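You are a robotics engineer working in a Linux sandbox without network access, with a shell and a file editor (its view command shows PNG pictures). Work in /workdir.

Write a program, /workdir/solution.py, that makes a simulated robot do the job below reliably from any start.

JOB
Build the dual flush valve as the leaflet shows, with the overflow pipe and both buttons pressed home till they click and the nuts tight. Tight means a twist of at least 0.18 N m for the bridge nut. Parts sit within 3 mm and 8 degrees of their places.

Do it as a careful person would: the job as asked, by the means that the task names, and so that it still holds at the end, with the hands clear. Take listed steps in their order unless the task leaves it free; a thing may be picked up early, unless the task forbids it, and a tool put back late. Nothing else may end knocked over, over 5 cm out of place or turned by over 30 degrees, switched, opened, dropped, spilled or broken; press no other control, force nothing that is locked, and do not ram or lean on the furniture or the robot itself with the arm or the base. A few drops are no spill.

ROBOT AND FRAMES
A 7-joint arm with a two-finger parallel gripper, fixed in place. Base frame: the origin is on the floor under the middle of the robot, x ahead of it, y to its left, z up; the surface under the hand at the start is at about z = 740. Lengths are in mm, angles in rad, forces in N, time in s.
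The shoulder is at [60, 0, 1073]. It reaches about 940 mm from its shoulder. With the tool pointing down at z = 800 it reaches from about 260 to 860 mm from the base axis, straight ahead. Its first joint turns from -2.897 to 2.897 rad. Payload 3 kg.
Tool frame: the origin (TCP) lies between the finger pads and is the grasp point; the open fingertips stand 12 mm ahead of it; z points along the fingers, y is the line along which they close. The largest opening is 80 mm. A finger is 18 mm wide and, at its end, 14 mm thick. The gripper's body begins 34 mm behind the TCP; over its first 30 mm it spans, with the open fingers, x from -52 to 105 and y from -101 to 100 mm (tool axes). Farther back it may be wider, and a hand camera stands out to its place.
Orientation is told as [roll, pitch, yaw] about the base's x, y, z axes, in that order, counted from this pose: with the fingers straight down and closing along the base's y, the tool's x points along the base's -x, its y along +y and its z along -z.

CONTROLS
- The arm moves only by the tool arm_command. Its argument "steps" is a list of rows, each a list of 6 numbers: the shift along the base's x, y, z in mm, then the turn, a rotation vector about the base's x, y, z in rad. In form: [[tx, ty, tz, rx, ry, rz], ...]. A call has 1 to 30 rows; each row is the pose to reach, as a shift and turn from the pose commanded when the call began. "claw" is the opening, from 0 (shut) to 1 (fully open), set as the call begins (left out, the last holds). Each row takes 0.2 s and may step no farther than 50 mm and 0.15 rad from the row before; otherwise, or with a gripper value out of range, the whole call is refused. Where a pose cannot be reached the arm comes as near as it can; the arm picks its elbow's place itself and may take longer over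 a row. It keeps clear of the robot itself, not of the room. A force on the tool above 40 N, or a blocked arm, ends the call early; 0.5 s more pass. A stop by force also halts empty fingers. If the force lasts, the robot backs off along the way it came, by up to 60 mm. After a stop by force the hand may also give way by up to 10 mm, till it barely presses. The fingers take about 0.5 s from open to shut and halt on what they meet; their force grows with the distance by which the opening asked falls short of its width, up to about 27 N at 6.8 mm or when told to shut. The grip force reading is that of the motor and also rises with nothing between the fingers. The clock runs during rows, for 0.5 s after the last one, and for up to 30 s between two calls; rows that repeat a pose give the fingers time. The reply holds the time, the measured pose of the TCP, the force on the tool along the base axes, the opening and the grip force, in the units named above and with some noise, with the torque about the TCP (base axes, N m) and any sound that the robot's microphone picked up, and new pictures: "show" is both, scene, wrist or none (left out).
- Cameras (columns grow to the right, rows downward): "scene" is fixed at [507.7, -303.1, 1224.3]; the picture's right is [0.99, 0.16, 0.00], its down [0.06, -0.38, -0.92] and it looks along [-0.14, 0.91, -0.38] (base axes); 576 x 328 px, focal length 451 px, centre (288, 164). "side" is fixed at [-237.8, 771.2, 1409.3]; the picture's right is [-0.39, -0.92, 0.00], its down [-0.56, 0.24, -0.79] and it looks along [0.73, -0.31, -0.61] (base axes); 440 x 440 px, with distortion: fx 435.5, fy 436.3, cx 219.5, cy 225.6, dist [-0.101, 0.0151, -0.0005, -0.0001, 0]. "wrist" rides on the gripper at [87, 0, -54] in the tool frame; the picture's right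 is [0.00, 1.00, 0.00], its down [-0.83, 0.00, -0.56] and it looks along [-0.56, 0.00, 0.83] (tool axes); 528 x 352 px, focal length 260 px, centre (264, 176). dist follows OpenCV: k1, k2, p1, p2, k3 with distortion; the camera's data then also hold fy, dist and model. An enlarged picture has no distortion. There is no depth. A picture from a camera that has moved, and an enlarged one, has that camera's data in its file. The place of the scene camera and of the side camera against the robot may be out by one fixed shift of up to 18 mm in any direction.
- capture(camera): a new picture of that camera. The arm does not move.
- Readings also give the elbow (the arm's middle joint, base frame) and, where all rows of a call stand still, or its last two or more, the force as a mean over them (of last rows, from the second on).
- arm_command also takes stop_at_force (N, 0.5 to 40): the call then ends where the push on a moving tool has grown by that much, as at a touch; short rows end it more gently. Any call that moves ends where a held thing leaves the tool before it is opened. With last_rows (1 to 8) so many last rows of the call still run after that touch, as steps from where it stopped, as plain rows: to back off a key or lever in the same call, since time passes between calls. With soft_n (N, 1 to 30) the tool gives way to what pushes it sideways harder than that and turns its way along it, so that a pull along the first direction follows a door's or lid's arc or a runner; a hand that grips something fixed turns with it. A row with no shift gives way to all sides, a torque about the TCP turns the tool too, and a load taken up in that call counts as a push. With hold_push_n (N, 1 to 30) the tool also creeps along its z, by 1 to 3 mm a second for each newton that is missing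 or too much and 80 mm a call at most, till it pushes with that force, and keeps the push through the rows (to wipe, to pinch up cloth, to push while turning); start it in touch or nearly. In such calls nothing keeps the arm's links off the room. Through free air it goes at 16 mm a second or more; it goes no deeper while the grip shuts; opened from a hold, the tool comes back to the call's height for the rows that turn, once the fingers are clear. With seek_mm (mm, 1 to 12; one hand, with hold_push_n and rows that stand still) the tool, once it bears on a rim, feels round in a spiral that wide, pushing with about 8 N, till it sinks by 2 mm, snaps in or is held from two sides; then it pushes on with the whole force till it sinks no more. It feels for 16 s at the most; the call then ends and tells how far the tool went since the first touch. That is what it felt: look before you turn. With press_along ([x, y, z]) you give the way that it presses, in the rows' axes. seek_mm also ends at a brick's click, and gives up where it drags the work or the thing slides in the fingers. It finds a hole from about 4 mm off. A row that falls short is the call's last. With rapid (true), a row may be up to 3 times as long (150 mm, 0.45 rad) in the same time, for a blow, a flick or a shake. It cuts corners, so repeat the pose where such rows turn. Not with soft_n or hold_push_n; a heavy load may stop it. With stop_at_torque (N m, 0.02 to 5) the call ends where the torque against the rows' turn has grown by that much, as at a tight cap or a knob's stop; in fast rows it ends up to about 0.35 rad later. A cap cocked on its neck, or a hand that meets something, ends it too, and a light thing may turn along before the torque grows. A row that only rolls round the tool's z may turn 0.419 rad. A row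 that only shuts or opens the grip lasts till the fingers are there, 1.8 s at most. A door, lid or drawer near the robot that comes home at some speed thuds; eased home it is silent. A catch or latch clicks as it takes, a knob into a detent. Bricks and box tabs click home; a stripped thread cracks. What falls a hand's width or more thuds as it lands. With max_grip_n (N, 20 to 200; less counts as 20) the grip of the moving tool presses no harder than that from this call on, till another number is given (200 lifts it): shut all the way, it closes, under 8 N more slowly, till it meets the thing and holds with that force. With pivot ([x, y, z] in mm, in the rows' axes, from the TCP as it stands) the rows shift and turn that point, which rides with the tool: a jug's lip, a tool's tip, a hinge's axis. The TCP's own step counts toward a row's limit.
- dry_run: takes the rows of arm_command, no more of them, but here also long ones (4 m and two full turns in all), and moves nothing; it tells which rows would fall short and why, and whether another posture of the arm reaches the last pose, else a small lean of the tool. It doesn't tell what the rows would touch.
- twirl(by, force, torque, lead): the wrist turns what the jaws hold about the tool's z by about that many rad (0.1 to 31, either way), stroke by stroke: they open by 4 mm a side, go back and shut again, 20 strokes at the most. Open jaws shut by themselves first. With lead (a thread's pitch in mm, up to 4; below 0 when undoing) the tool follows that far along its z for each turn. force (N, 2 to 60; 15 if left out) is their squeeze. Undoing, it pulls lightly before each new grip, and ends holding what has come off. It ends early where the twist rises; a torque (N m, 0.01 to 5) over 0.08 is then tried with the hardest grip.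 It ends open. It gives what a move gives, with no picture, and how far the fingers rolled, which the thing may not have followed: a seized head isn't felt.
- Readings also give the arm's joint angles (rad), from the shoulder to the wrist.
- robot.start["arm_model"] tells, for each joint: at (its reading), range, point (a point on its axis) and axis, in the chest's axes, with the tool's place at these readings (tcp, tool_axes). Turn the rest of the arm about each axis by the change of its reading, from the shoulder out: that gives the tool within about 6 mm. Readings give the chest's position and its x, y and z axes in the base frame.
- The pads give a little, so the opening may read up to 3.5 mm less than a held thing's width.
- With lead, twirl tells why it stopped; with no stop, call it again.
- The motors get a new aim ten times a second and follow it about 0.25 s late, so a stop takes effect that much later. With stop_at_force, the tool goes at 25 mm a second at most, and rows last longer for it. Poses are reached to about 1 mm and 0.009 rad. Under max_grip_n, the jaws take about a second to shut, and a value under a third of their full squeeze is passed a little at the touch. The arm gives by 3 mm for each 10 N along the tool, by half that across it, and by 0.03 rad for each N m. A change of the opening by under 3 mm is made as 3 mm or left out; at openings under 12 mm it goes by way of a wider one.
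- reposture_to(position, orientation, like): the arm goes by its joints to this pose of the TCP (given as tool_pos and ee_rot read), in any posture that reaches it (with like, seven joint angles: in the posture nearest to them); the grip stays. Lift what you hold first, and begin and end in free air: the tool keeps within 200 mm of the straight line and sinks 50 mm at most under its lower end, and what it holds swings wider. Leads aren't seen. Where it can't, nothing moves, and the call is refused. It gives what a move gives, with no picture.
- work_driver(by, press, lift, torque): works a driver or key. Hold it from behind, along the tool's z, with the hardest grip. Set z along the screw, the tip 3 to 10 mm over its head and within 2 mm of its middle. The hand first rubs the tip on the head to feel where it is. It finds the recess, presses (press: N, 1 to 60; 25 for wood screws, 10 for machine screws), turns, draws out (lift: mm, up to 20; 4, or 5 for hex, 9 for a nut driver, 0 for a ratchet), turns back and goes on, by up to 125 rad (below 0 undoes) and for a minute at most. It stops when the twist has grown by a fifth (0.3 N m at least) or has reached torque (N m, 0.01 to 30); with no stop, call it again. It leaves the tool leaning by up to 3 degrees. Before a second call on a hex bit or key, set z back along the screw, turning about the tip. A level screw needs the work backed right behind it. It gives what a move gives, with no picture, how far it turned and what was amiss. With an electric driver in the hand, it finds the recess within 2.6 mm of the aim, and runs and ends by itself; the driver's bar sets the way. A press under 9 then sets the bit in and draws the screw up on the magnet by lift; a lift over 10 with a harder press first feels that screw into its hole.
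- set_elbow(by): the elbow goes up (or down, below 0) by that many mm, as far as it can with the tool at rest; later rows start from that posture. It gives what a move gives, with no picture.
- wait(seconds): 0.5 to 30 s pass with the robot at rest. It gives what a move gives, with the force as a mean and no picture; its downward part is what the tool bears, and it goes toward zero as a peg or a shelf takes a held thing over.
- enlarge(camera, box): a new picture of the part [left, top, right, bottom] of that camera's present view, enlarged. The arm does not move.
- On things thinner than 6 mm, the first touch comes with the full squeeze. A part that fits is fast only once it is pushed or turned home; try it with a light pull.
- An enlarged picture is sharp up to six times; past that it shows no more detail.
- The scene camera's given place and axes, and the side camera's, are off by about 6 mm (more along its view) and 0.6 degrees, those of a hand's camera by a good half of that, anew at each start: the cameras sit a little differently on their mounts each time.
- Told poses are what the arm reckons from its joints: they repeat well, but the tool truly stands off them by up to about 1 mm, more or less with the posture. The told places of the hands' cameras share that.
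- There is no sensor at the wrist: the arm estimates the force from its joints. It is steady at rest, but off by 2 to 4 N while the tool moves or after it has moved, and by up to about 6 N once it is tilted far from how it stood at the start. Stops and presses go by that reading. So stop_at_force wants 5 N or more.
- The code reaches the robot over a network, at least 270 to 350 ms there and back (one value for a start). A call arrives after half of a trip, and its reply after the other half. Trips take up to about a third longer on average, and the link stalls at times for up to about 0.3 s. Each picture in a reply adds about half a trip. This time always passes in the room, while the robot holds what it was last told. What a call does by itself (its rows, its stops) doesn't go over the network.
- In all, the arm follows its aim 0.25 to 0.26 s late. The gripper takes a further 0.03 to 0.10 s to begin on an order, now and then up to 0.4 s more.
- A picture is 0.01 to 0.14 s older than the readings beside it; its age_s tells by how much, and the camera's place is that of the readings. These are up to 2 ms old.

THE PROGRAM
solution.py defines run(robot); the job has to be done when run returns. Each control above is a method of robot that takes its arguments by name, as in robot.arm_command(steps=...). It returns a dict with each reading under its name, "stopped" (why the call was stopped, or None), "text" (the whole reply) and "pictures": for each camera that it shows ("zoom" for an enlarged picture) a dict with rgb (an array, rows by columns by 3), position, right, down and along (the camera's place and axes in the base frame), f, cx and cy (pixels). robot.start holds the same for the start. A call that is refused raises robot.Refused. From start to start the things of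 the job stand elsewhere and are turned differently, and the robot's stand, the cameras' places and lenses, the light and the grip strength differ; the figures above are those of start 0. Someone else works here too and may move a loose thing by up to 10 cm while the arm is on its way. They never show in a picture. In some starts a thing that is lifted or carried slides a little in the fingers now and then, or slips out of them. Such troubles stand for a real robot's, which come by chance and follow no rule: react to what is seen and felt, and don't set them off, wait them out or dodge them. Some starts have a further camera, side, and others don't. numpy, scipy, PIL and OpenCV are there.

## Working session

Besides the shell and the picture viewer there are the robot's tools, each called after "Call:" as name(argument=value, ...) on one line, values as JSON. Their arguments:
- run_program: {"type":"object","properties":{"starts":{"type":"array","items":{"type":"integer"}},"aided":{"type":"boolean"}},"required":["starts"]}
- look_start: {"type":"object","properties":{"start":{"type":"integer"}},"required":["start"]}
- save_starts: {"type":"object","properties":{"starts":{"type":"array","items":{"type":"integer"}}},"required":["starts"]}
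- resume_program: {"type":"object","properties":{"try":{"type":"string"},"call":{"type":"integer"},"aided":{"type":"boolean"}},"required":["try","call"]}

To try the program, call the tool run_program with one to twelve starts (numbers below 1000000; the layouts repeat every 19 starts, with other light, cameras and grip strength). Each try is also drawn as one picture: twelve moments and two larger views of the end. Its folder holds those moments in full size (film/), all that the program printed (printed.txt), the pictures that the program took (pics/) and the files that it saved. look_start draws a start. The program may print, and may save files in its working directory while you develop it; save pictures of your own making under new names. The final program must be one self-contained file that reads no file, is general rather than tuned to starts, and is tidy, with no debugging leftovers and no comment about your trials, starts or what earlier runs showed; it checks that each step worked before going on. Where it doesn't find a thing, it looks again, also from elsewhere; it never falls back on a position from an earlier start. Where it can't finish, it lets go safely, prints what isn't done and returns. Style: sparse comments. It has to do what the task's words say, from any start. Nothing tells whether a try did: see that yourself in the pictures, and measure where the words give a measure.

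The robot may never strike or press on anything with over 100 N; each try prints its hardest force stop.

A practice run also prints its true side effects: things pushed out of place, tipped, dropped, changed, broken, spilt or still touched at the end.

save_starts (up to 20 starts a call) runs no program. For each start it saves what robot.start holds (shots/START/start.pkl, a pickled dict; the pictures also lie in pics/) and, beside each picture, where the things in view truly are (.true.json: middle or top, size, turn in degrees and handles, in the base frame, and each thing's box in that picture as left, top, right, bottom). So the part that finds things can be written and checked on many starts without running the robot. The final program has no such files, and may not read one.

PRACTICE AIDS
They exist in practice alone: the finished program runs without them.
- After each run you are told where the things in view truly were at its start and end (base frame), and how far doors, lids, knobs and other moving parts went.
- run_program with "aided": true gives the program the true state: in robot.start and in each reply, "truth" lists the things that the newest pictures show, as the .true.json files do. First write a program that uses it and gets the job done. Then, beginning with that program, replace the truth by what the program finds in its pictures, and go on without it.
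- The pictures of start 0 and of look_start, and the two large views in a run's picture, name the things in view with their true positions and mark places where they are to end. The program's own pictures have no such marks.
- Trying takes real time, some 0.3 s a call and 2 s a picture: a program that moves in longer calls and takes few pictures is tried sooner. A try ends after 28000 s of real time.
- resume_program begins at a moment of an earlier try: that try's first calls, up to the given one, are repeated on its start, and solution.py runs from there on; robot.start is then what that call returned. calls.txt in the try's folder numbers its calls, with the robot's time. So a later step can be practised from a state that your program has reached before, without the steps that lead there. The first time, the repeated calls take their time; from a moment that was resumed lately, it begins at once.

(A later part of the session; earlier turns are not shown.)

```bash
cd /workdir; ls; ls dev; wc -l dev/p*.py solution.py
```

```text
dev
pics
runs
shots
solution.py
solution_backup_v1.py
solution_backup_v2.py
solution_backup_v3.py
solution_backup_v4.py
solution_backup_v5.py
solution_backup_v6.py
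solution_backup_v7.py
start0
tab.py
v1.png
v2.png
v3.png
__pycache__
arm0.py
b1.py
b2.py
b3.py
b4.py
base0.py
build.sh
c1.py
cal.pkl
cu.py
d0.py
d1.py
d10.py
d11.py
d12.py
d13.py
d14.py
d15.py
d16.py
d17.py
d18.py
d2.py
d3.py
d4.py
d5.py
d6.py
d6b.py
d7.py
d8.py
d9.py
data.py
dbg.py
drv.py
ed.py
exp1.py
exp_block.py
g0.py
g1.py
g2.py
g3.py
g4.py
g5.py
gt.pkl
gt.py
leaf.pkl
lib.py
m1.py
m2.py
m3.py
m4.py
m5.py
m6.py
measure.py
mont.py
p0_head.py
p1_shapes.py
p2_vision.py
p3_find.py
p4_arm.py
p5_plan.py
p6_job.py
p7_work.py
par.sh
stand.pkl
state126.pkl
stress.py
stress2.py
t0.py
t1.py
t2.py
t3.py
t4.py
v0.py
    92 dev/p0_head.py
   318 dev/p1_shapes.py
   262 dev/p2_vision.py
   210 dev/p3_find.py
   211 dev/p4_arm.py
   408 dev/p5_plan.py
   282 dev/p6_job.py
   336 dev/p7_work.py
  2119 solution.py
  4238 total
```

```bash
cd /workdir/dev; cat p6_job.py
```

```text
# ---------------------------------------------------------------- the job

TABLE_HEIGHT = 740.0
# Round the stand, for calibration: yaw and lean in degrees, distance.
ORBIT = (-60, 0, 300), (-15, 15, 330), (30, -10, 260), (75, 0, 340), (120, 15, 280), (165, 20, 270)
# Over the board, for the survey: the camera's place, yaw and lean in degrees.
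STATIONS = ([(vec(x, -220, 330), 90, -10) for x in (-220, 0, 220)]
            + [(vec(x, 100, 390), 260, 20) for x in (200, 0, -200)])
SEARCH_ORDER = "green", "blue", "gold", "black", "grey", "white", "chrome"


class Trouble(Exception):
    pass


class Scene:
    """Where things are, and the looking that finds it out."""

    def __init__(self, arm):
        self.arm, self.parts = arm, kit()
        VALVE.pose = ORIGIN
        self.fixed = [VALVE, Body(Shape(BLOCK), ORIGIN)]
        self.fixed_points, self.surveys = np.vstack([FIXTURE, KEEP_OUT]), 0
        self.parts[0].pose = SEAL_REST

    def bodies(self, *without):
        return self.fixed + [part.body for part in self.parts if (part.fitted or part.pose) and part not in without]

    def fitted(self, *without):
        return [part.body for part in self.parts if part.fitted and part not in without]

    def room(self, *without, seated=()):
        parts = [body.points for body in self.bodies(*without, *seated)[len(self.fixed):]]
        parts += [part.place.out(part.shape.points) for part in seated]
        return Room(self.arm.shoulder, self.fixed_points, VALVE.pose.out(STAND_SKIN), *parts)

    def travel(self, goal, carried=None, held=None):
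        """Goes to the goal, and sees to it that the arm stands there with its elbow on top."""
        arm, out = self.arm, bearing(goal.p - self.arm.shoulder)
        self.follow(goal, carried, held)
        if arm.twisted:
            self.follow(Pose(level(arm.shoulder) + 540 * heading(out) + 330 * Z, hand_attitude(out)), carried, held)
            arm.straighten()
            self.follow(goal, carried, held)

    def follow(self, goal, carried, held):
        """Follows a free way to the goal, feeling along wherever something is near or may have been moved to."""
        arm, room = self.arm, self.room(carried)
        load = Body(carried.shape, held) if carried else None
        way = room.route(arm.aim, goal, arm.width, load)
        if way is None:
            raise Trouble("there is no free way")

        def tight(pose):
            return pose.p[2] < ABOVE_PARTS or room.gap(pose, arm.width, load) < 10 or room.arm_gap(pose) < 10

        for corner in way:
            if norm(corner.p - arm.aim.p) + 100 * norm(corner.R - arm.aim.R) < 0.5:
                continue
            for slow, (*_, end) in groupby(course(arm.aim, corner, arm.shoulder, 5, 0.03), tight):
                back = 6 * unit(arm.aim.p - end.p)
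                why = arm.creep(end) if slow else arm.move(end)
                if why:
                    arm.creep(arm.aim.moved(back))
                    if "robot's body" in why:
                        arm.straighten(120)
                    raise Trouble(f"the arm stopped on its way ({why.split(';')[0]})")

    def find_jig(self):
        arm = self.arm
        ahead = bearing(arm.tool.p - arm.shoulder)
        for swivel, yaw in product(vec(0, -35, 35) * DEG, vec(0, -50, 50, -100, 100) * DEG):
            spot = level(arm.shoulder) + 460 * heading(ahead + swivel) + (TABLE_HEIGHT + 390) * Z
            arm.move(Pose(spot, hand_attitude(ahead + swivel + yaw)))
            score, jig = find_stand(arm.look(), TABLE_HEIGHT - TABLE_TOP)
            if score > 0.35:
                arm.mount[:] = 0
                views = self.orbit(jig.out(85 * Z))
                jig, score = calibrate(views, jig, arm.mount) if len(views) > 2 else (None, 0)
                if score > LIKELY:
                    arm.work_in(jig)
                    return
        raise Trouble("the valve stand is nowhere to be seen")

    def orbit(self, point):
        arm, views = self.arm, []
        out = bearing(point - arm.shoulder)
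        for yaw, lean, distance in ORBIT:
            for more in range(0, 31, 10):
                R = hand_attitude(out + yaw * DEG, (lean + more) * DEG, out)
                pose = facing(point, R, distance)
                pose = facing(point, R, distance + 1.3 * max(0, point[2] + 125 - pose.p[2]))
                if strain(pose, arm.shoulder) < EASY:
                    arm.move(pose)
                    views.append(arm.look(point, 80))
                    break
        return views

    def overview(self):
        arm, views = self.arm, []
        aside = (0, 1, -1)[self.surveys % 3]
        self.surveys += 1
        for spot, yaw, lean in STATIONS:
            spot, yaw = spot + 60 * aside * X, yaw + 15 * aside
            out = bearing(spot - arm.shoulder)
            R = hand_attitude(min(yaw * DEG, out + 185 * DEG), lean * DEG, out)
            poses = [Pose(spot - R @ LENS + shift * heading(out), R) for shift in sorted(range(-150, 151, 15), key=abs)]
            self.travel(next((pose for pose in poses if strain(pose, arm.shoulder) < EASY), poses[0]))
            arm.straighten()
            views.append(arm.panorama())
            views[-1].white = board_tone(views[-1])
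        arm.white = np.median([view.white for view in views], 0) * [1, 1, np.nan]
        return views

    def survey(self):
        """Looks the whole board over and finds every loose part that isn't where it was."""
        views = self.overview()
        if len(self.fixed) < 3:
            leaflet = find_leaflet(views)
            self.fixed.append(Body(LEAFLET, leaflet))
            self.fixed_points = np.vstack([FIXTURE, KEEP_OUT[~bare_table(views, KEEP_OUT)], leaflet.out(LEAFLET_SKIN)])
        else:
            self.track_stand(views, self.fitted(), True)
        loose = [part for part in self.parts if not part.fitted]
        for part in loose:
            if part.pose is not None and settle(views, part, part.body, self.screens(part, views))[0] < LIKELY:
                self.look_again(part)
        loose.sort(key=lambda part: (SEARCH_ORDER.index(part.colour), -part.shape.reach))
        doubtful = []
        for tilts, part in product([(0,), (35, 90)], loose):
            if part.pose is None:
                doubtful += self.search(part, views, tilts)
        for _, part, body in sorted(doubtful, key=lambda find: -find[0]):
            if part.pose is None and not overlaps(body, self.bodies()):
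                part.pose = body.pose

    def screens(self, part, views):
        return near(self.bodies(part), part.body.centre, views, part.shape.reach)

    def search(self, part, views, tilts):
        """Sets the part's pose if it shows beyond doubt; else returns the doubtful finds."""
        known, doubtful = self.bodies(), []
        for _, seed in candidates(views, part, tilts, known):
            score, body = identify(views, part, seed, known)
            if score < 0.2:
                continue
            if score < 0.65 or body.pose.axis[2] < 0.9999 or not on_level(body):
                score, body = identify(self.close_ups(body, part), part, body, known)
            merit = score / enough_for(part)
            if merit > 1.4 and not overlaps(body, known):
                part.pose = body.pose
                return []
            if merit > 1:
                doubtful.append((merit, part, body))
        return doubtful

    def vantages(self, body, part, count):
        """Poses from which the body shows well, from different sides."""
        shoulder, room, centre = self.arm.shoulder, self.room(), body.centre
        out = bearing(centre - shoulder)
        options = []
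        for yaw in np.arange(-105, 176, 35) * DEG:
            poses = [facing(centre, hand_attitude(out + yaw, lean * DEG, out), distance)
                     for distance in (240, 300, 380) for lean in (0, 12, -12, 24)]
            costs = [strain(pose, shoulder) + 0.8 * k for k, pose in enumerate(poses)]
            for k in np.argsort(costs):
                pose = poses[k]
                if costs[k] < EASY and room.gap(pose, 80, most=25) >= 25 and room.arm_gap(pose) > 10:
                    eye = pose.out(LENS)
                    P = body.edges(eye)[0][::3]
                    hidden = np.any([b.hides(P, eye) for b in self.bodies(part)], 0).mean()
                    options.append((costs[k] + 60 * hidden, yaw, pose))
                    break
        chosen = []
        while options and len(chosen) < count:
            _, yaw, pose = min(options, key=lambda option: option[0])
            chosen.append(pose)
            options = [option for option in options if abs(option[1] - yaw) > 50 * DEG]
        return chosen

    def close_ups(self, body, part, count=2):
        views = []
        for pose in self.vantages(body, part, count):
            self.travel(pose)
            views.append(self.arm.look(body.centre, body.shape.reach + 22))
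        return views or [self.arm.look()]

    def look_again(self, part):
        for count in 2, 4:
            views = self.close_ups(part.body, part, count)
            score, body = settle(views, part, part.body, self.screens(part, views))
            if score < 0.7 or body.pose.axis[2] < 0.9999:
                score, body = max((score, body), identify(views, part, part.body, self.bodies(part)),
                                  key=lambda fit: fit[0])
            if not 0.7 < score / enough_for(part) < 1.2:
                break
        part.pose = body.pose if score > 0.95 * enough_for(part) else None

    def locate(self, part):
        """Brings the part's pose up to date, looking everywhere if it has gone."""
        for last in False, False, True:
            if part.pose is not None:
                self.look_again(part)
            if part.pose is not None or last:
                return
            self.survey()

    def grasp_for(self, part):
        """The best grasp of the part where it is, or None. Either end of the pipe or seal may be its top."""
        poses = [part.pose] + [end_for_end(part.body).pose] * (part.shape in (PIPE, SEAL))
        options = [(plan(self.room(part), part, pose), pose) for pose in poses if pose.axis[2] > -0.5 or len(poses) < 2]
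        grasp, part.pose = min(options, key=lambda option: option[0].cost if option[0] else np.inf)
        return grasp

    def track_stand(self, views, screens, wide):
        """Brings the stand's pose up to date; wide lets it have moved far."""
        stand, shifts = Body(STAND, VALVE.pose), grid(16, 2)
        views = [view for view in views if agreement(view, stand, screens)[1] > 0.08]
        if not views:
            return
        best = 0.0, stand
        for yaw in np.arange(-15, 16, 3) * DEG if wide else ():
            guess = Body(STAND, VALVE.pose.turned(Z * yaw, VALVE.pose.p))
            scores = sum(edge_scores(view, guess, shifts, 2, screens) for view in views)
            if scores.max() > best[0]:
                best = scores.max(), Body(STAND, guess.pose.moved(shifts[scores.argmax()]))
        fits = [refine(views, guess, play((1, 1, 0.05), yaw=0.01), (3, 2, 1.2, 0.7), screens)
                for guess in (stand, best[1])[:1 + wide]]
        shares = [np.mean([agreement(view, fit, screens)[0] for view in views]) for fit in fits]
        if max(shares) < 0.3:
            raise Trouble("the stand doesn't show where it was")
        pose = fits[np.argmax(shares)].pose
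        VALVE.pose = Pose(level(pose.p), pose.R)

    def find_on_stand(self, part):
        """The part as it is seen on its guide, or None."""
        arm, whole, close = self.arm, [], []
        for pose in self.vantages(part.body, part, 4):
            self.travel(pose)
            whole.append(arm.look(VALVE.centre, 105))
            close.append(arm.look(part.body.centre, part.shape.reach + 22))
            if len(whole) > 1:
                self.track_stand(whole, self.fitted(), True)
                score, body = on_guide(whole + close, part, self.screens(part, close))
                if score > (SURE if len(whole) < 4 else LIKELY):
                    return body
        perched = Body(part.shape, part.place.moved(Z * (part.tip - 3 - part.seat.p[2])))
        close = self.close_ups(perched, part, 3)
        score, body = caught(close, part, perched, near(self.bodies(part), perched.centre, close, 2 * part.shape.reach))
        return body if score > LIKELY else None


def on_guide(views, part, screens):
    """The part's likeliest pose along its guide, with the belief in it."""
    top, shifts = part.tip - part.seat.p[2], np.outer(np.arange(-1, 2, 0.5), Z)
    *rungs, perched = (Body(part.shape, part.place.moved(Z * lift)) for lift in (*np.arange(0, top + 2, 3), top - 2))
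    guesses = [part.body] + leading([best_shift(views, part, body, shifts, 1) for body in rungs], 3)
    fits = [refine(views, body, play((0.4, 0.4, 1.5), 0.01, 0.003), screens=screens) for body in guesses]
    fits.append(refine(views, perched, play((2, 2, 3), 0.2, 0.003), (4, 3, 2, 1.2, 0.7), screens))
    return max(((belief(views, part, fit, screens), fit) for fit in fits), key=lambda option: option[0])


def caught(views, part, perched, screens):
    """The part's likeliest pose if it has caught askew on the mouth of its guide, with the belief in it."""
    mouth = level(perched.pose.p) + Z * part.tip
    shifts = np.vstack([grid(8, 2) + Z * z for z in range(-9, 10, 3)])
    leans = [w for w in grid(0.9, min(0.15, 5 / part.shape.reach)) if 0.01 < norm(w) < 0.9]
    guesses = [best_shift(views, part, Body(part.shape, perched.pose.turned(w, mouth)), shifts, 2) for w in leans]
    fits = [settle(views, part, body, screens) for body in leading(guesses, 20)]
    return max((settle(views, part, body, screens) for body in leading(fits, 3)), key=lambda fit: fit[0])


def bare_table(views, P):
    """Under which of the points some view shows the table and nothing on it."""
    bare = np.zeros(len(P), bool)
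    patches = level(P)[:, None] + TABLE_TOP * Z + grid(24, 12)
    for view in views:
        hits = gather(view.cache["paper"], 1, view.pixel(patches.reshape(-1, 3)), np.zeros((1, 2)))
        bare |= hits.reshape(len(P), -1).mean(1) > 0.9
    return bare
```

```bash
cd /workdir/dev; cat p3_find.py; cat p7_work.py
```

```text
# ---------------------------------------------------------------- finding the parts

# Log red/green, blue/green and brightness against the board's: the middle and the spread.
COLOURS = {"black": ((-0.03, 0.07, -1.0), (0.12, 0.14, 0.5)), "grey": ((-0.04, 0.07, -0.4), (0.12, 0.12, 0.6)),
           "white": ((-0.02, 0.03, 0.1), (0.12, 0.12, 0.6)), "chrome": ((-0.03, 0.06, 0.0), (0.2, 0.2, 0.7)),
           "gold": ((0.18, -0.78, 0.0), (0.2, 0.4, 0.9)), "blue": ((-0.42, 0.55, -0.65), (0.25, 0.25, 0.7)),
           "green": ((-0.65, -0.42, -0.2), (0.32, 0.25, 0.8))}
CELL = 40
CELLS = [vec(x, y, 0) for x in np.arange(-340, 341, CELL) for y in np.arange(-215, 186, CELL)]
SURE, LIKELY = 0.55, 0.4


def enough_for(part):
    """The belief needed in a part: chance likenesses are rarer for long ones."""
    return 0.40 if part.shape.reach > 45 else 0.45


def tones(view):
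    r, g, b = np.moveaxis(np.log(cv2.blur(view.rgb, (3, 3)).astype(np.float32) + 8), -1, 0)
    return np.dstack([r - g, b - g, g])


def board_tone(view):
    P = grid(320, 10)
    P = P[(floor(P) == 0) & view.shows(P)]
    j, i = view.pixel(P).astype(int).T
    return np.median(tones(view)[i, j], 0)


def likeness(view, colour):
    if colour not in view.cache:
        middle, spread = np.array(COLOURS[colour], np.float32)
        off = np.nansum(((tones(view) - view.white - middle) / spread) ** 2, 2)
        view.cache[colour] = packed(np.exp(-0.5 * off ** 2) * view.free)
    return view.cache[colour]


def colour_scores(view, body, colour, shifts, screens=()):
    """Whether the body's picture has its colour, from 0.1 to 1, for each shift of the body."""
    centre = body.centre
    P = body.pose.out(body.shape.points[::1 + len(body.shape.points) // 29])
    P = P + 0.2 * (centre - P)
    P = P[unhidden(view, P, screens)]
    moves = view.pixel(centre + shifts) - view.pixel(centre)
    share = gather(likeness(view, colour)[None], 0, view.pixel(P), moves).sum(1) / 255 / (len(P) + 1)
    return np.minimum(1, 0.1 + 1.8 * share)


def attitudes(shape, tilts, density=1.0):
    if not shape.round:
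        return [turn(Z * yaw * DEG) @ turn(X * tilt * DEG)
                for tilt in tilts for yaw in range(0, 360 if tilt % 90 else 180, 4)]
    turns = []
    for tilt in np.array(tilts) * DEG:
        n = 1 + int(density * np.sin(tilt) * max(14, 0.8 * shape.reach))
        turns += [turn(tilt * heading(2 * np.pi * k / n)) for k in range(n)]
    return turns


def best_shift(views, part, body, shifts, tolerance):
    """The best of these shifts of the body, by the two views that suit it best."""
    scores = [edge_scores(view, body, shifts, tolerance) * colour_scores(view, body, part.colour, shifts)
              for view in views]
    scores = np.sort(scores, 0)[-2:].mean(0)
    return float(scores.max()), Body(part.shape, body.pose.moved(shifts[scores.argmax()]))


def best_match(views, part, R, spots, tolerance):
    """The best of the spots for the part resting in this attitude."""
    centres = resting(part.shape, R, spots)
    body = centred(part.shape, centres.mean(0), R)
    return best_shift(views, part, body, centres - body.centre, tolerance)


def leading(matches, count):
    return [body for _, body in sorted(matches, key=lambda match: -match[0])[:count]]


def belief(views, part, body, screens):
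    """How well the views that show it bear this body out, from 0 to 1."""
    total, seen = 0.0, 0.1
    for view in views:
        share, shown = agreement(view, body, screens, all_round=True)
        total += shown * share * colour_scores(view, body, part.colour, np.zeros((1, 3)), screens)[0]
        seen += shown
    return total / seen


def settle(views, part, body, screens, spans=(2.5, 1.5, 1.0, 0.6)):
    """Refines a guess; one that stands on end stays so."""
    if abs(body.pose.axis[2]) > 0.9999:
        free = play((3, 3, 0.2), yaw=0 if part.shape.round else 0.05)
    else:
        free = play((3, 3, 1.5), 0.15, 0.15)
    body = refine(views, body, free, spans, screens)
    return belief(views, part, body, screens), body


def near(bodies, point, views, within):
    """The bodies that may stand between the views and the point."""
    rays = np.vstack([point + unit(v.eye - point) * np.arange(0, 300, 10)[:, None] for v in views])
    return [b for b in bodies if b.distance(rays).min() < within]


def on_level(body):
    return np.ptp(floor(body.centre + 1.2 * (body.points - body.centre))) == 0


def identify(views, part, seed, screens, half=12):
    """The part's likeliest pose near the seed, in any attitude, with the belief in it."""
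    screens = near(screens, seed.centre, views, seed.shape.reach)
    spots = seed.centre + grid(half, 2)
    flat = turn(swing(seed.pose.axis, Z * np.sign(seed.pose.axis[2] + 0.5))) @ seed.pose.R
    flat = flat if flat[2, 2] > 0 else flat @ turn(np.pi * X)
    best = settle(views, part, best_match(views, part, flat, spots, 1.5)[1], screens)
    if best[0] > SURE and on_level(best[1]):
        upturned = settle(views, part, end_for_end(best[1]), screens) if part.shape.round else best
        return upturned if upturned[0] > best[0] + 0.05 else best
    if part.shape.round:
        families = [attitudes(part.shape, tilts, density) for tilts, density in
                    (((18, 33, 48), 1.5), ((65, 80, 100), 1), ((97 if part.shape is TUBE else 90,), 2.5), ((180,), 1))]
    else:
        families = [[flat @ turn(side * w) for w in (0.2 * X, 0.45 * X, np.pi / 2 * X, 0.1 * Y) for side in (1, -1)]]
    fits = [settle(views, part, seed, screens)]
    for turns in families:
        guesses = [best_match(views, part, R, spots, 2)[1] for R in turns]
        guesses = [best_match(views, part, body.pose.R, body.centre + grid(3, 1), 1) for body in guesses]
        fits += [settle(views, part, body, screens) for body in leading(guesses, 8)]
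    for body in leading(fits, 2 * part.shape.round):
        # A fit may be right but for being end for end, or stuck at a slightly wrong lean.
        guesses = [centred(part.shape, body.centre, body.pose.R @ turn(0.2 * w)) for w in (X, -X, Y, -Y)]
        guesses += [end_for_end(body), settle(views, part, end_for_end(body), screens)[1]]
        fits += [settle(views, part, guess, screens) for guess in guesses]
    for _ in range(3):
        fits.append(settle(views, part, max(fits, key=lambda fit: fit[0])[1], screens))
    for score, body in fits:
        score *= 0.95 if body.pose.axis[2] > -0.9 else 0.9
        if score > best[0] and body.pose.axis[2] < np.cos(3 * DEG):
            best = score, body
    return best


def overlaps(body, others):
    P = body.points
    if body.shape.reach < 25:
        P = np.vstack([P, (P + body.centre) / 2])
    return any(norm(other.centre - body.centre) < other.shape.reach + body.shape.reach
               and np.mean(other.distance(P) < -1.5) > 0.05 for other in others)


def unexplained(view, known):
    """The picture's edges, less those of the known bodies. Things may lie on the board and on the stand's base."""
    edgy = cv2.resize((view.responses(2.0).max(0) > 76).astype(np.uint8), view.size) * view.free
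    for piece, pose in [(BOARD, ORIGIN)] + [(piece, body.pose) for body in known for piece in body.shape.pieces]:
        if piece in (BOARD, BASE):
            rim = view.pixel(pose.out(piece.edges(None, 2)[:, :3])).astype(np.int32)
            cv2.polylines(edgy, rim[:, None].repeat(2, 1), False, 0, 7)
        else:
            for P in piece.hulls():
                cv2.fillConvexPoly(edgy, cv2.convexHull(view.pixel(pose.out(P)).astype(np.int32)), 0)
    return cv2.morphologyEx(edgy, cv2.MORPH_OPEN, np.ones((4, 4)))


def candidates(views, part, tilts, known):
    """Rough poses of the part anywhere in the work area, the likeliest first."""
    marks = [(unexplained(view, known) * (likeness(view, part.colour) > 127))[None] for view in views]
    turns = attitudes(part.shape, tilts)
    seeds = []
    for cell in CELLS:
        spots = cell + grid(CELL / 2, 3.3)
        P = spots + Z * (floor(cell) + min(part.shape.middle[2], 12))
        shown = [view for view, mark in zip(views, marks)
                 if gather(mark, 0, view.pixel(P), np.zeros((1, 2))).mean() > 0.02]
        if len(shown) > 1:
            seeds += [best_match(shown, part, R, spots, 3) for R in turns]
    found = []
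    for score, seed in sorted(seeds, key=lambda s: -s[0])[:200]:
        if score > 0.12 and all(norm(seed.centre - b.centre) > 15 for _, b in found) and not overlaps(seed, known):
            found.append((score, seed))
    return found[:4]


def find_leaflet(views):
    """The leaflet's pose: white inside its outline, the blue table outside."""
    t = np.linspace(-1, 1, 30)[:, None]
    rim = np.vstack([vec(210, 0, 0) * t, vec(210, 75, 0) + 70 * Y * t, vec(-210, 75, 0) + 70 * Y * t])
    outward = np.repeat([-Y, X, -X], 30, 0)
    best = -1, Pose(vec(0, 150, TABLE_TOP + 5), turn(X * LEAFLET_LEAN))
    for half, step, fan in (150, 6, np.arange(-30, 31, 2)), (8, 1, np.arange(-2, 2.1, 0.4)):
        start, shifts = best[1], grid(half, step)
        best = -1, start
        for yaw in fan * DEG:
            pose = start.turned(Z * yaw, start.p)
            score = np.zeros(len(shifts))
            for view in views:
                if "paper" not in view.cache:
                    tone = tones(view) - view.white
                    table = (abs(tone[..., 0] + 0.21) < 0.1) & (abs(tone[..., 1] - 0.19) < 0.11)
                    paper = (abs(tone[..., :2]) < 0.09).all(2) & (tone[..., 2] > -0.3)
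                    view.cache["paper"] = np.array([paper, table]) * (view.free > 0)
                gap = outward * (1 + 0.7 * step)
                inner, outer = (view.pixel(pose.out(rim + k * gap) + shifts[:, None]) for k in (-1, 1))
                hits = [gather(view.cache["paper"], k, uv.reshape(-1, 2), np.zeros((1, 2)))
                        for k, uv in enumerate((inner, outer))]
                score += (hits[0] & hits[1]).reshape(len(shifts), -1).mean(1)
            if score.max() > best[0]:
                best = score.max(), pose.moved(shifts[score.argmax()])
    return best[1]


TIGHT, TIGHT_ENOUGH = 0.27, 0.21
SEATED = 3.0


@dataclass
class Load:
    """What the hand holds, how it was taken, and its pose in the tool's frame."""

    part: Part
    grasp: Grasp
    held: Pose

    def raised(self, tool, z):
        """The tool's pose with the part's foot at that height."""
        return tool.moved(Z * (z - (tool * self.held).p[2]))

    def lined_up(self, tool, place):
        """The tool's pose, changed as little as may be, that holds the part straight over the place."""
        pose = tool * self.held
        fault = swing(pose.axis, Z)
        if not self.part.shape.round:
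            fault += Z * np.arctan(np.tan(bearing(place.R[:, 0]) - bearing(pose.R[:, 0])))
        return tool.turned(fault, pose.p).moved(level(place.p - pose.p))


def in_hand(view, tool, body):
    """The held body as the view shows it, and the agreement. Between the pads it may sag and swing."""
    y = tool.R[:, 1]
    sag = unit((Z @ y) * y - Z)
    shifts = [np.r_[d, 0, 0, 0] for d in (1.5 * sag, 0.7 * y)]
    turns = [np.r_[np.cross(w, body.centre - tool.p), w] for w in (0.02 * y, 0.01 * np.cross(y, sag))]
    best = -1.0, body
    for pitch, drop in product((0, 0.1, -0.1, 0.2, -0.2), (0, 3, 6, -3, 9)):
        guess = Body(body.shape, body.pose.turned(y * pitch, tool.p).moved(sag * drop))
        fit = refine([view], guess, np.array(shifts + turns), (2, 1.2, 0.7, 0.4, 0.3))
        share = agreement(view, fit)[0] - 0.1 * bool(pitch or drop)
        best = max(best, (share, fit), key=lambda option: option[0])
        if best[0] > SURE and drop == 9:
            break
    return best


class Fitter:
    def __init__(self, robot):
        self.arm = Arm(robot)
        self.scene = Scene(self.arm)
        self.load, self.setbacks = None, 0

    def build(self):
        self.scene.find_jig()
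        self.scene.survey()
        for part in self.scene.parts:
            if part.shape is PIPE:
                self.look_ahead()
            self.fit(part)

    def look_ahead(self):
        """Moves awkward parts into the open before the valve grows in their way."""
        scene = self.scene
        for k, part in enumerate(scene.parts):
            if part.fitted or part.pose is None:
                continue
            later = plan(scene.room(part, seated=scene.parts[:k]), part, part.pose)
            now = None if later and later.direct else scene.grasp_for(part)
            if now and (later is None or now.cost < later.cost - 5):
                self.attempt(self.move_aside, part)

    def fit(self, part):
        for _ in range(24):
            self.attempt(self.secure if part.fitted else self.bring, part)
            if part.done:
                self.setbacks = 0
                return
        raise Trouble(f"the {part.name} won't go home")

    def attempt(self, step, part):
        try:
            step(part)
        except Trouble as trouble:
            self.setbacks += 1
            if self.setbacks > 8:
                raise
            print(f"Setback: {trouble}.")
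            self.attempt(self.recover, part)

    def recover(self, part):
        self.let_go()
        if not part.fitted:
            self.scene.survey()

    def bring(self, part):
        """Takes the part to its place, or else to where it can be taken better."""
        scene = self.scene
        scene.locate(part)
        if part.pose is None:
            # The stand is the one place left to look.
            part.fitted = True
            raise Trouble(f"the {part.name} is nowhere to be seen")
        grasp = scene.grasp_for(part)
        if grasp is None:
            return self.nudge(part) or self.make_room(part)
        self.take(part, grasp)
        tool = fitting(scene.room(part), part, self.load.held) if grasp.direct else None
        self.set_down() if tool is None else self.put_on(tool)

    def nudge(self, part):
        """Pushes or drags the part toward the open with the shut fingertips; returns whether there was a way to."""
        arm, room, body = self.arm, self.scene.room(part), part.body
        flat = abs(body.pose.axis[2]) > 0.98 and part.shape.hi[2] < 30
        on_edge = abs(body.pose.axis[2]) < 0.3 and part.shape is BRIDGE
        strokes = [(*best_stroke(room, body, drag), drag) for drag in {on_edge, on_edge or flat}]
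        cost, poses, drag = min(strokes, key=lambda stroke: stroke[0])
        if cost >= RULED_OUT:
            return False
        start, back = poses[0], -STANDOFF * poses[0].axis
        arm.grip(0)
        self.scene.travel(start.moved(back))
        if not arm.creep(start.moved(2 * drag * Z), 8, stride=3):
            if drag:
                arm.push(start.moved(-6 * Z), 6, stride=1)
            shift = arm.aim.p - start.p
            for pose in poses[1:]:
                if arm.creep(pose.moved(shift), 14 if drag else 8):
                    break
            spot = body.centre + arm.tool.p - start.p
            part.pose = centred(part.shape, resting(part.shape, part.pose.R, spot[None])[0], part.pose.R).pose
        arm.unload()
        arm.creep(arm.aim.moved(back))
        return True

    def make_room(self, part):
        scene = self.scene
        others = [other for other in scene.parts if other.pose is not None and not other.fitted and other is not part
                  and other.body.distance(part.body.points).min() < 110]
        for other in sorted(others, key=lambda other: norm(other.body.centre - part.body.centre))[:3]:
            if plan(scene.room(part, other), part, part.pose) and self.move_aside(other):
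                return
        raise Trouble(f"the fingers can't get at the {part.name}")

    def move_aside(self, part):
        """Returns whether the part could be taken."""
        self.scene.locate(part)
        grasp = part.pose and self.scene.grasp_for(part)
        if grasp is not None:
            self.take(part, grasp)
            self.set_down(aside=True)
        return grasp is not None

    def take(self, part, grasp):
        arm, scene = self.arm, self.scene
        arm.grip(grasp.width)
        scene.travel(grasp.before)
        views = [arm.look(part.body.centre, part.shape.reach + 12)]
        screens = scene.screens(part, views)
        body = refine(views, part.body, play((2, 2, 0.05)), (2, 1.2, 0.7, 0.5), screens)
        if belief(views, part, body, screens) < 0.3:
            raise Trouble(f"the {part.name} isn't where it was")
        grasp.tool = grasp.tool.moved(body.centre - part.body.centre)
        part.pose = body.pose
        arm.creep(grasp.tool, 8, stride=3)
        if norm(arm.tool.p - grasp.tool.p) > 3:
            raise Trouble(f"the fingers met something by the {part.name}")
        arm.grip(0)
        if abs(arm.width - grasp.girth + 1) > 3.5:
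            raise Trouble(f"the fingers missed the {part.name}")
        self.load = Load(part, grasp, squared(part, arm.tool.inverse() * part.pose, grasp.girth))
        if arm.creep(arm.aim.moved(LIFT * Z), 25):
            raise Trouble(f"the {part.name} didn't come along")
        self.sight_load()

    def holding(self):
        return self.load is not None and abs(self.arm.width - self.load.grasp.girth + 1) < 4

    def sight_load(self):
        arm, load = self.arm, self.load
        body = Body(load.part.shape, arm.tool * load.held)
        share, body = in_hand(arm.look(body.centre, body.shape.reach + 12), arm.tool, body)
        if share < 0.3 or not self.holding():
            raise Trouble(f"the {load.part.name} isn't in the fingers as it was")
        load.held = arm.tool.inverse() * body.pose

    def sight_place(self, part):
        """Where the part has to go, as seen from above it."""
        arm = self.arm
        carried = [Body(part.shape, arm.tool * self.load.held)] if self.load else []
        self.scene.track_stand([arm.look()], self.scene.fitted() + carried, False)
        if part.onto is None:
            return part.place
        view = arm.look(level(part.place.p) + Z * part.tip, 40)
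        screens = self.scene.fitted(part.onto) + carried
        seen = refine([view], part.onto.body, play((0.3, 0.3, 0.05), yaw=0.003), (1.5, 1.0, 0.6, 0.4), screens)
        return seen.pose * part.onto.seat.inverse() * part.seat

    def set_down(self, aside=False):
        load = self.load
        way = setting_down(self.scene.room(load.part), load.part, load.held, load.grasp.girth, aside)
        if way is None:
            raise Trouble(f"there is no place for the {load.part.name}")
        self.put_down(way[0])
        load.part.pose = way[1]

    def put_down(self, tool):
        arm, load = self.arm, self.load
        self.scene.travel(tool.moved(20 * Z), load.part, load.held)
        arm.creep(tool.moved(-1.5 * Z), 6, stride=2)
        arm.unload()
        self.let_go(put_back=False)

    def let_go(self, put_back=True):
        """Opens the hand, after putting back what it still holds, and draws it clear."""
        arm, load = self.arm, self.load
        arm.pause()
        if put_back and load and not load.part.fitted:
            if self.holding():
                with suppress(Trouble):
                    return self.put_down(load.grasp.tool)
            load.part.fitted = norm(level((arm.tool * load.held).p - load.part.place.p)) < 15
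        self.load = None
        if arm.shut:
            arm.grip(arm.width + 9)
        room, rise = self.scene.room(load and load.part), (arm.aim.moved(z * Z) for z in range(10, 41, 10))
        arm.creep([arm.aim, *takewhile(lambda pose: room.gap(pose, arm.width) > 0, rise)][-1])

    def put_on(self, tool):
        arm, load = self.arm, self.load
        part, clicks = load.part, arm.clicks
        for _ in range(3):
            self.scene.travel(load.raised(tool, part.tip + HOVER), part, load.held)
            self.sight_load()
            tool = load.lined_up(tool, self.sight_place(part))
            if self.enter(tool):
                break
        else:
            self.scene.travel(load.raised(tool, part.tip + HOVER), part, load.held)
            raise Trouble(f"the {part.name} doesn't go on")
        part.fitted, part.lift = True, part.proud
        # A short part has led the hand to where it goes in; a tall one has rather leant over.
        goal = arm.aim.moved(Z * min(0, tool.p[2] - arm.aim.p[2]) + level(tool.p - arm.aim.p) * part.grip / 100)
        if part.clicks:
            arm.push(goal.moved(-3 * Z), 27, till_click=True)
        elif part.shape is TUBE:
            arm.push(goal.moved(-2 * Z), 33)
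        elif part.shape is not NUT:
            arm.push(goal, MOST_PUSH if part.shape is SEAL else 7)
        part.locked = part.clicks and arm.clicks > clicks
        if part.shape is SEAL:
            part.lift = (arm.tool * load.held).p[2] - part.seat.p[2]
        arm.unload()
        self.let_go()

    def enter(self, tool):
        """Starts the part on its guide; returns whether it is on."""
        arm, load = self.arm, self.load
        part = load.part
        goal = load.raised(tool, max(part.tip - 12, part.seat.p[2] + part.proud))
        force = 30 if part.shape is SEAL else 7
        arm.reach(load.raised(tool, part.tip + 4))
        if self.holding():
            arm.push(goal, force)
        if self.holding() and arm.tool.p[2] > goal.p[2] + 2.5:
            arm.unload()
            arm.seek(force)
        if not self.holding():
            raise Trouble(f"the {part.name} has left the fingers")
        return arm.tool.p[2] < goal.p[2] + 2.5

    def secure(self, part):
        """Looks at the part on the stand, and does what is still needed."""
        body = self.scene.find_on_stand(part)
        if body is None:
            part.fitted, part.pose = False, None
            raise Trouble(f"the {part.name} isn't on the stand")
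        part.lift = body.pose.p[2] - part.seat.p[2]
        started = body.pose.p[2] < part.tip - 3 and angle(body.pose.axis, Z) < 8 * DEG
        needs_lock = part.clicks or part.shape is NUT
        if started and (part.shape is SEAL or part.lift < SEATED and part.locked == needs_lock):
            part.done = True
            part.lift = 0.0
        elif started and part.shape is NUT:
            self.tighten(part)
        elif started and (part.clicks or part.shape is TUBE):
            self.press(part)
        else:
            part.fitted, part.pose = False, body.pose

    def hover_over(self, part, height, width):
        """Brings the empty hand over the fitted part; returns the tool's pose for that height above its foot."""
        arm, scene = self.arm, self.scene
        tool = from_above(scene.room(part), part.place.p + Z * height, width)
        arm.grip(width)
        scene.travel(tool.moved(Z * (part.lift + 35)))
        return tool.moved(level(self.sight_place(part).p - tool.p) + Z * part.lift)

    def press(self, part):
        """Presses the part home with the shut fingertips."""
        arm, clicks = self.arm, self.arm.clicks
        tool = self.hover_over(part, part.shape.hi[2] + 12, 0)
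        arm.reach(tool.moved(5 * Z))
        there = arm.push(tool.moved(-Z * (part.lift + 3)), MOST_PUSH, stride=2, till_click=True)
        part.locked = part.clicks and (arm.clicks > clicks or not there and part.lift < 1.8)
        arm.move(tool.moved(35 * Z))

    def tighten(self, part):
        arm = self.arm
        tool = self.hover_over(part, part.grip + 2, part.girth + 12)
        arm.reach(tool.moved(16 * Z))
        arm.creep(tool, 8, stride=3)
        if norm(arm.tool.p - tool.p) > 3:
            raise Trouble(f"the fingers met something by the {part.name}")
        if part.locked:
            # It has seized above the bridge: undo it and start it again.
            arm.twirl(-5, TIGHT)
            part.locked = False
        down = part.seat.p[2] + part.grip + 3.5
        stops, misses = 0, 0
        while stops < 2 and misses < 8 and arm.tool.p[2] > down - 5:
            # A weak grip may slip short of the full torque.
            by = 2.5 if stops or misses > 3 else 6 if arm.tool.p[2] < down else 20
            tight = arm.twirl(by, TIGHT if misses < 4 else TIGHT_ENOUGH)
            stops, misses = stops + tight, misses + (not tight)
        part.locked = stops > 0
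        arm.creep(arm.aim.moved(40 * Z))


def run(robot):
    fitter = Fitter(robot)
    try:
        fitter.build()
    except (Trouble, robot.Refused) as trouble:
        print(f"Stopped: {trouble}.")
        with suppress(Trouble, robot.Refused):
            fitter.let_go()
    undone = [part.name for part in fitter.scene.parts if not part.done]
    print(f"Not in place: {', '.join(undone)}." if undone else "The valve is built.")
```

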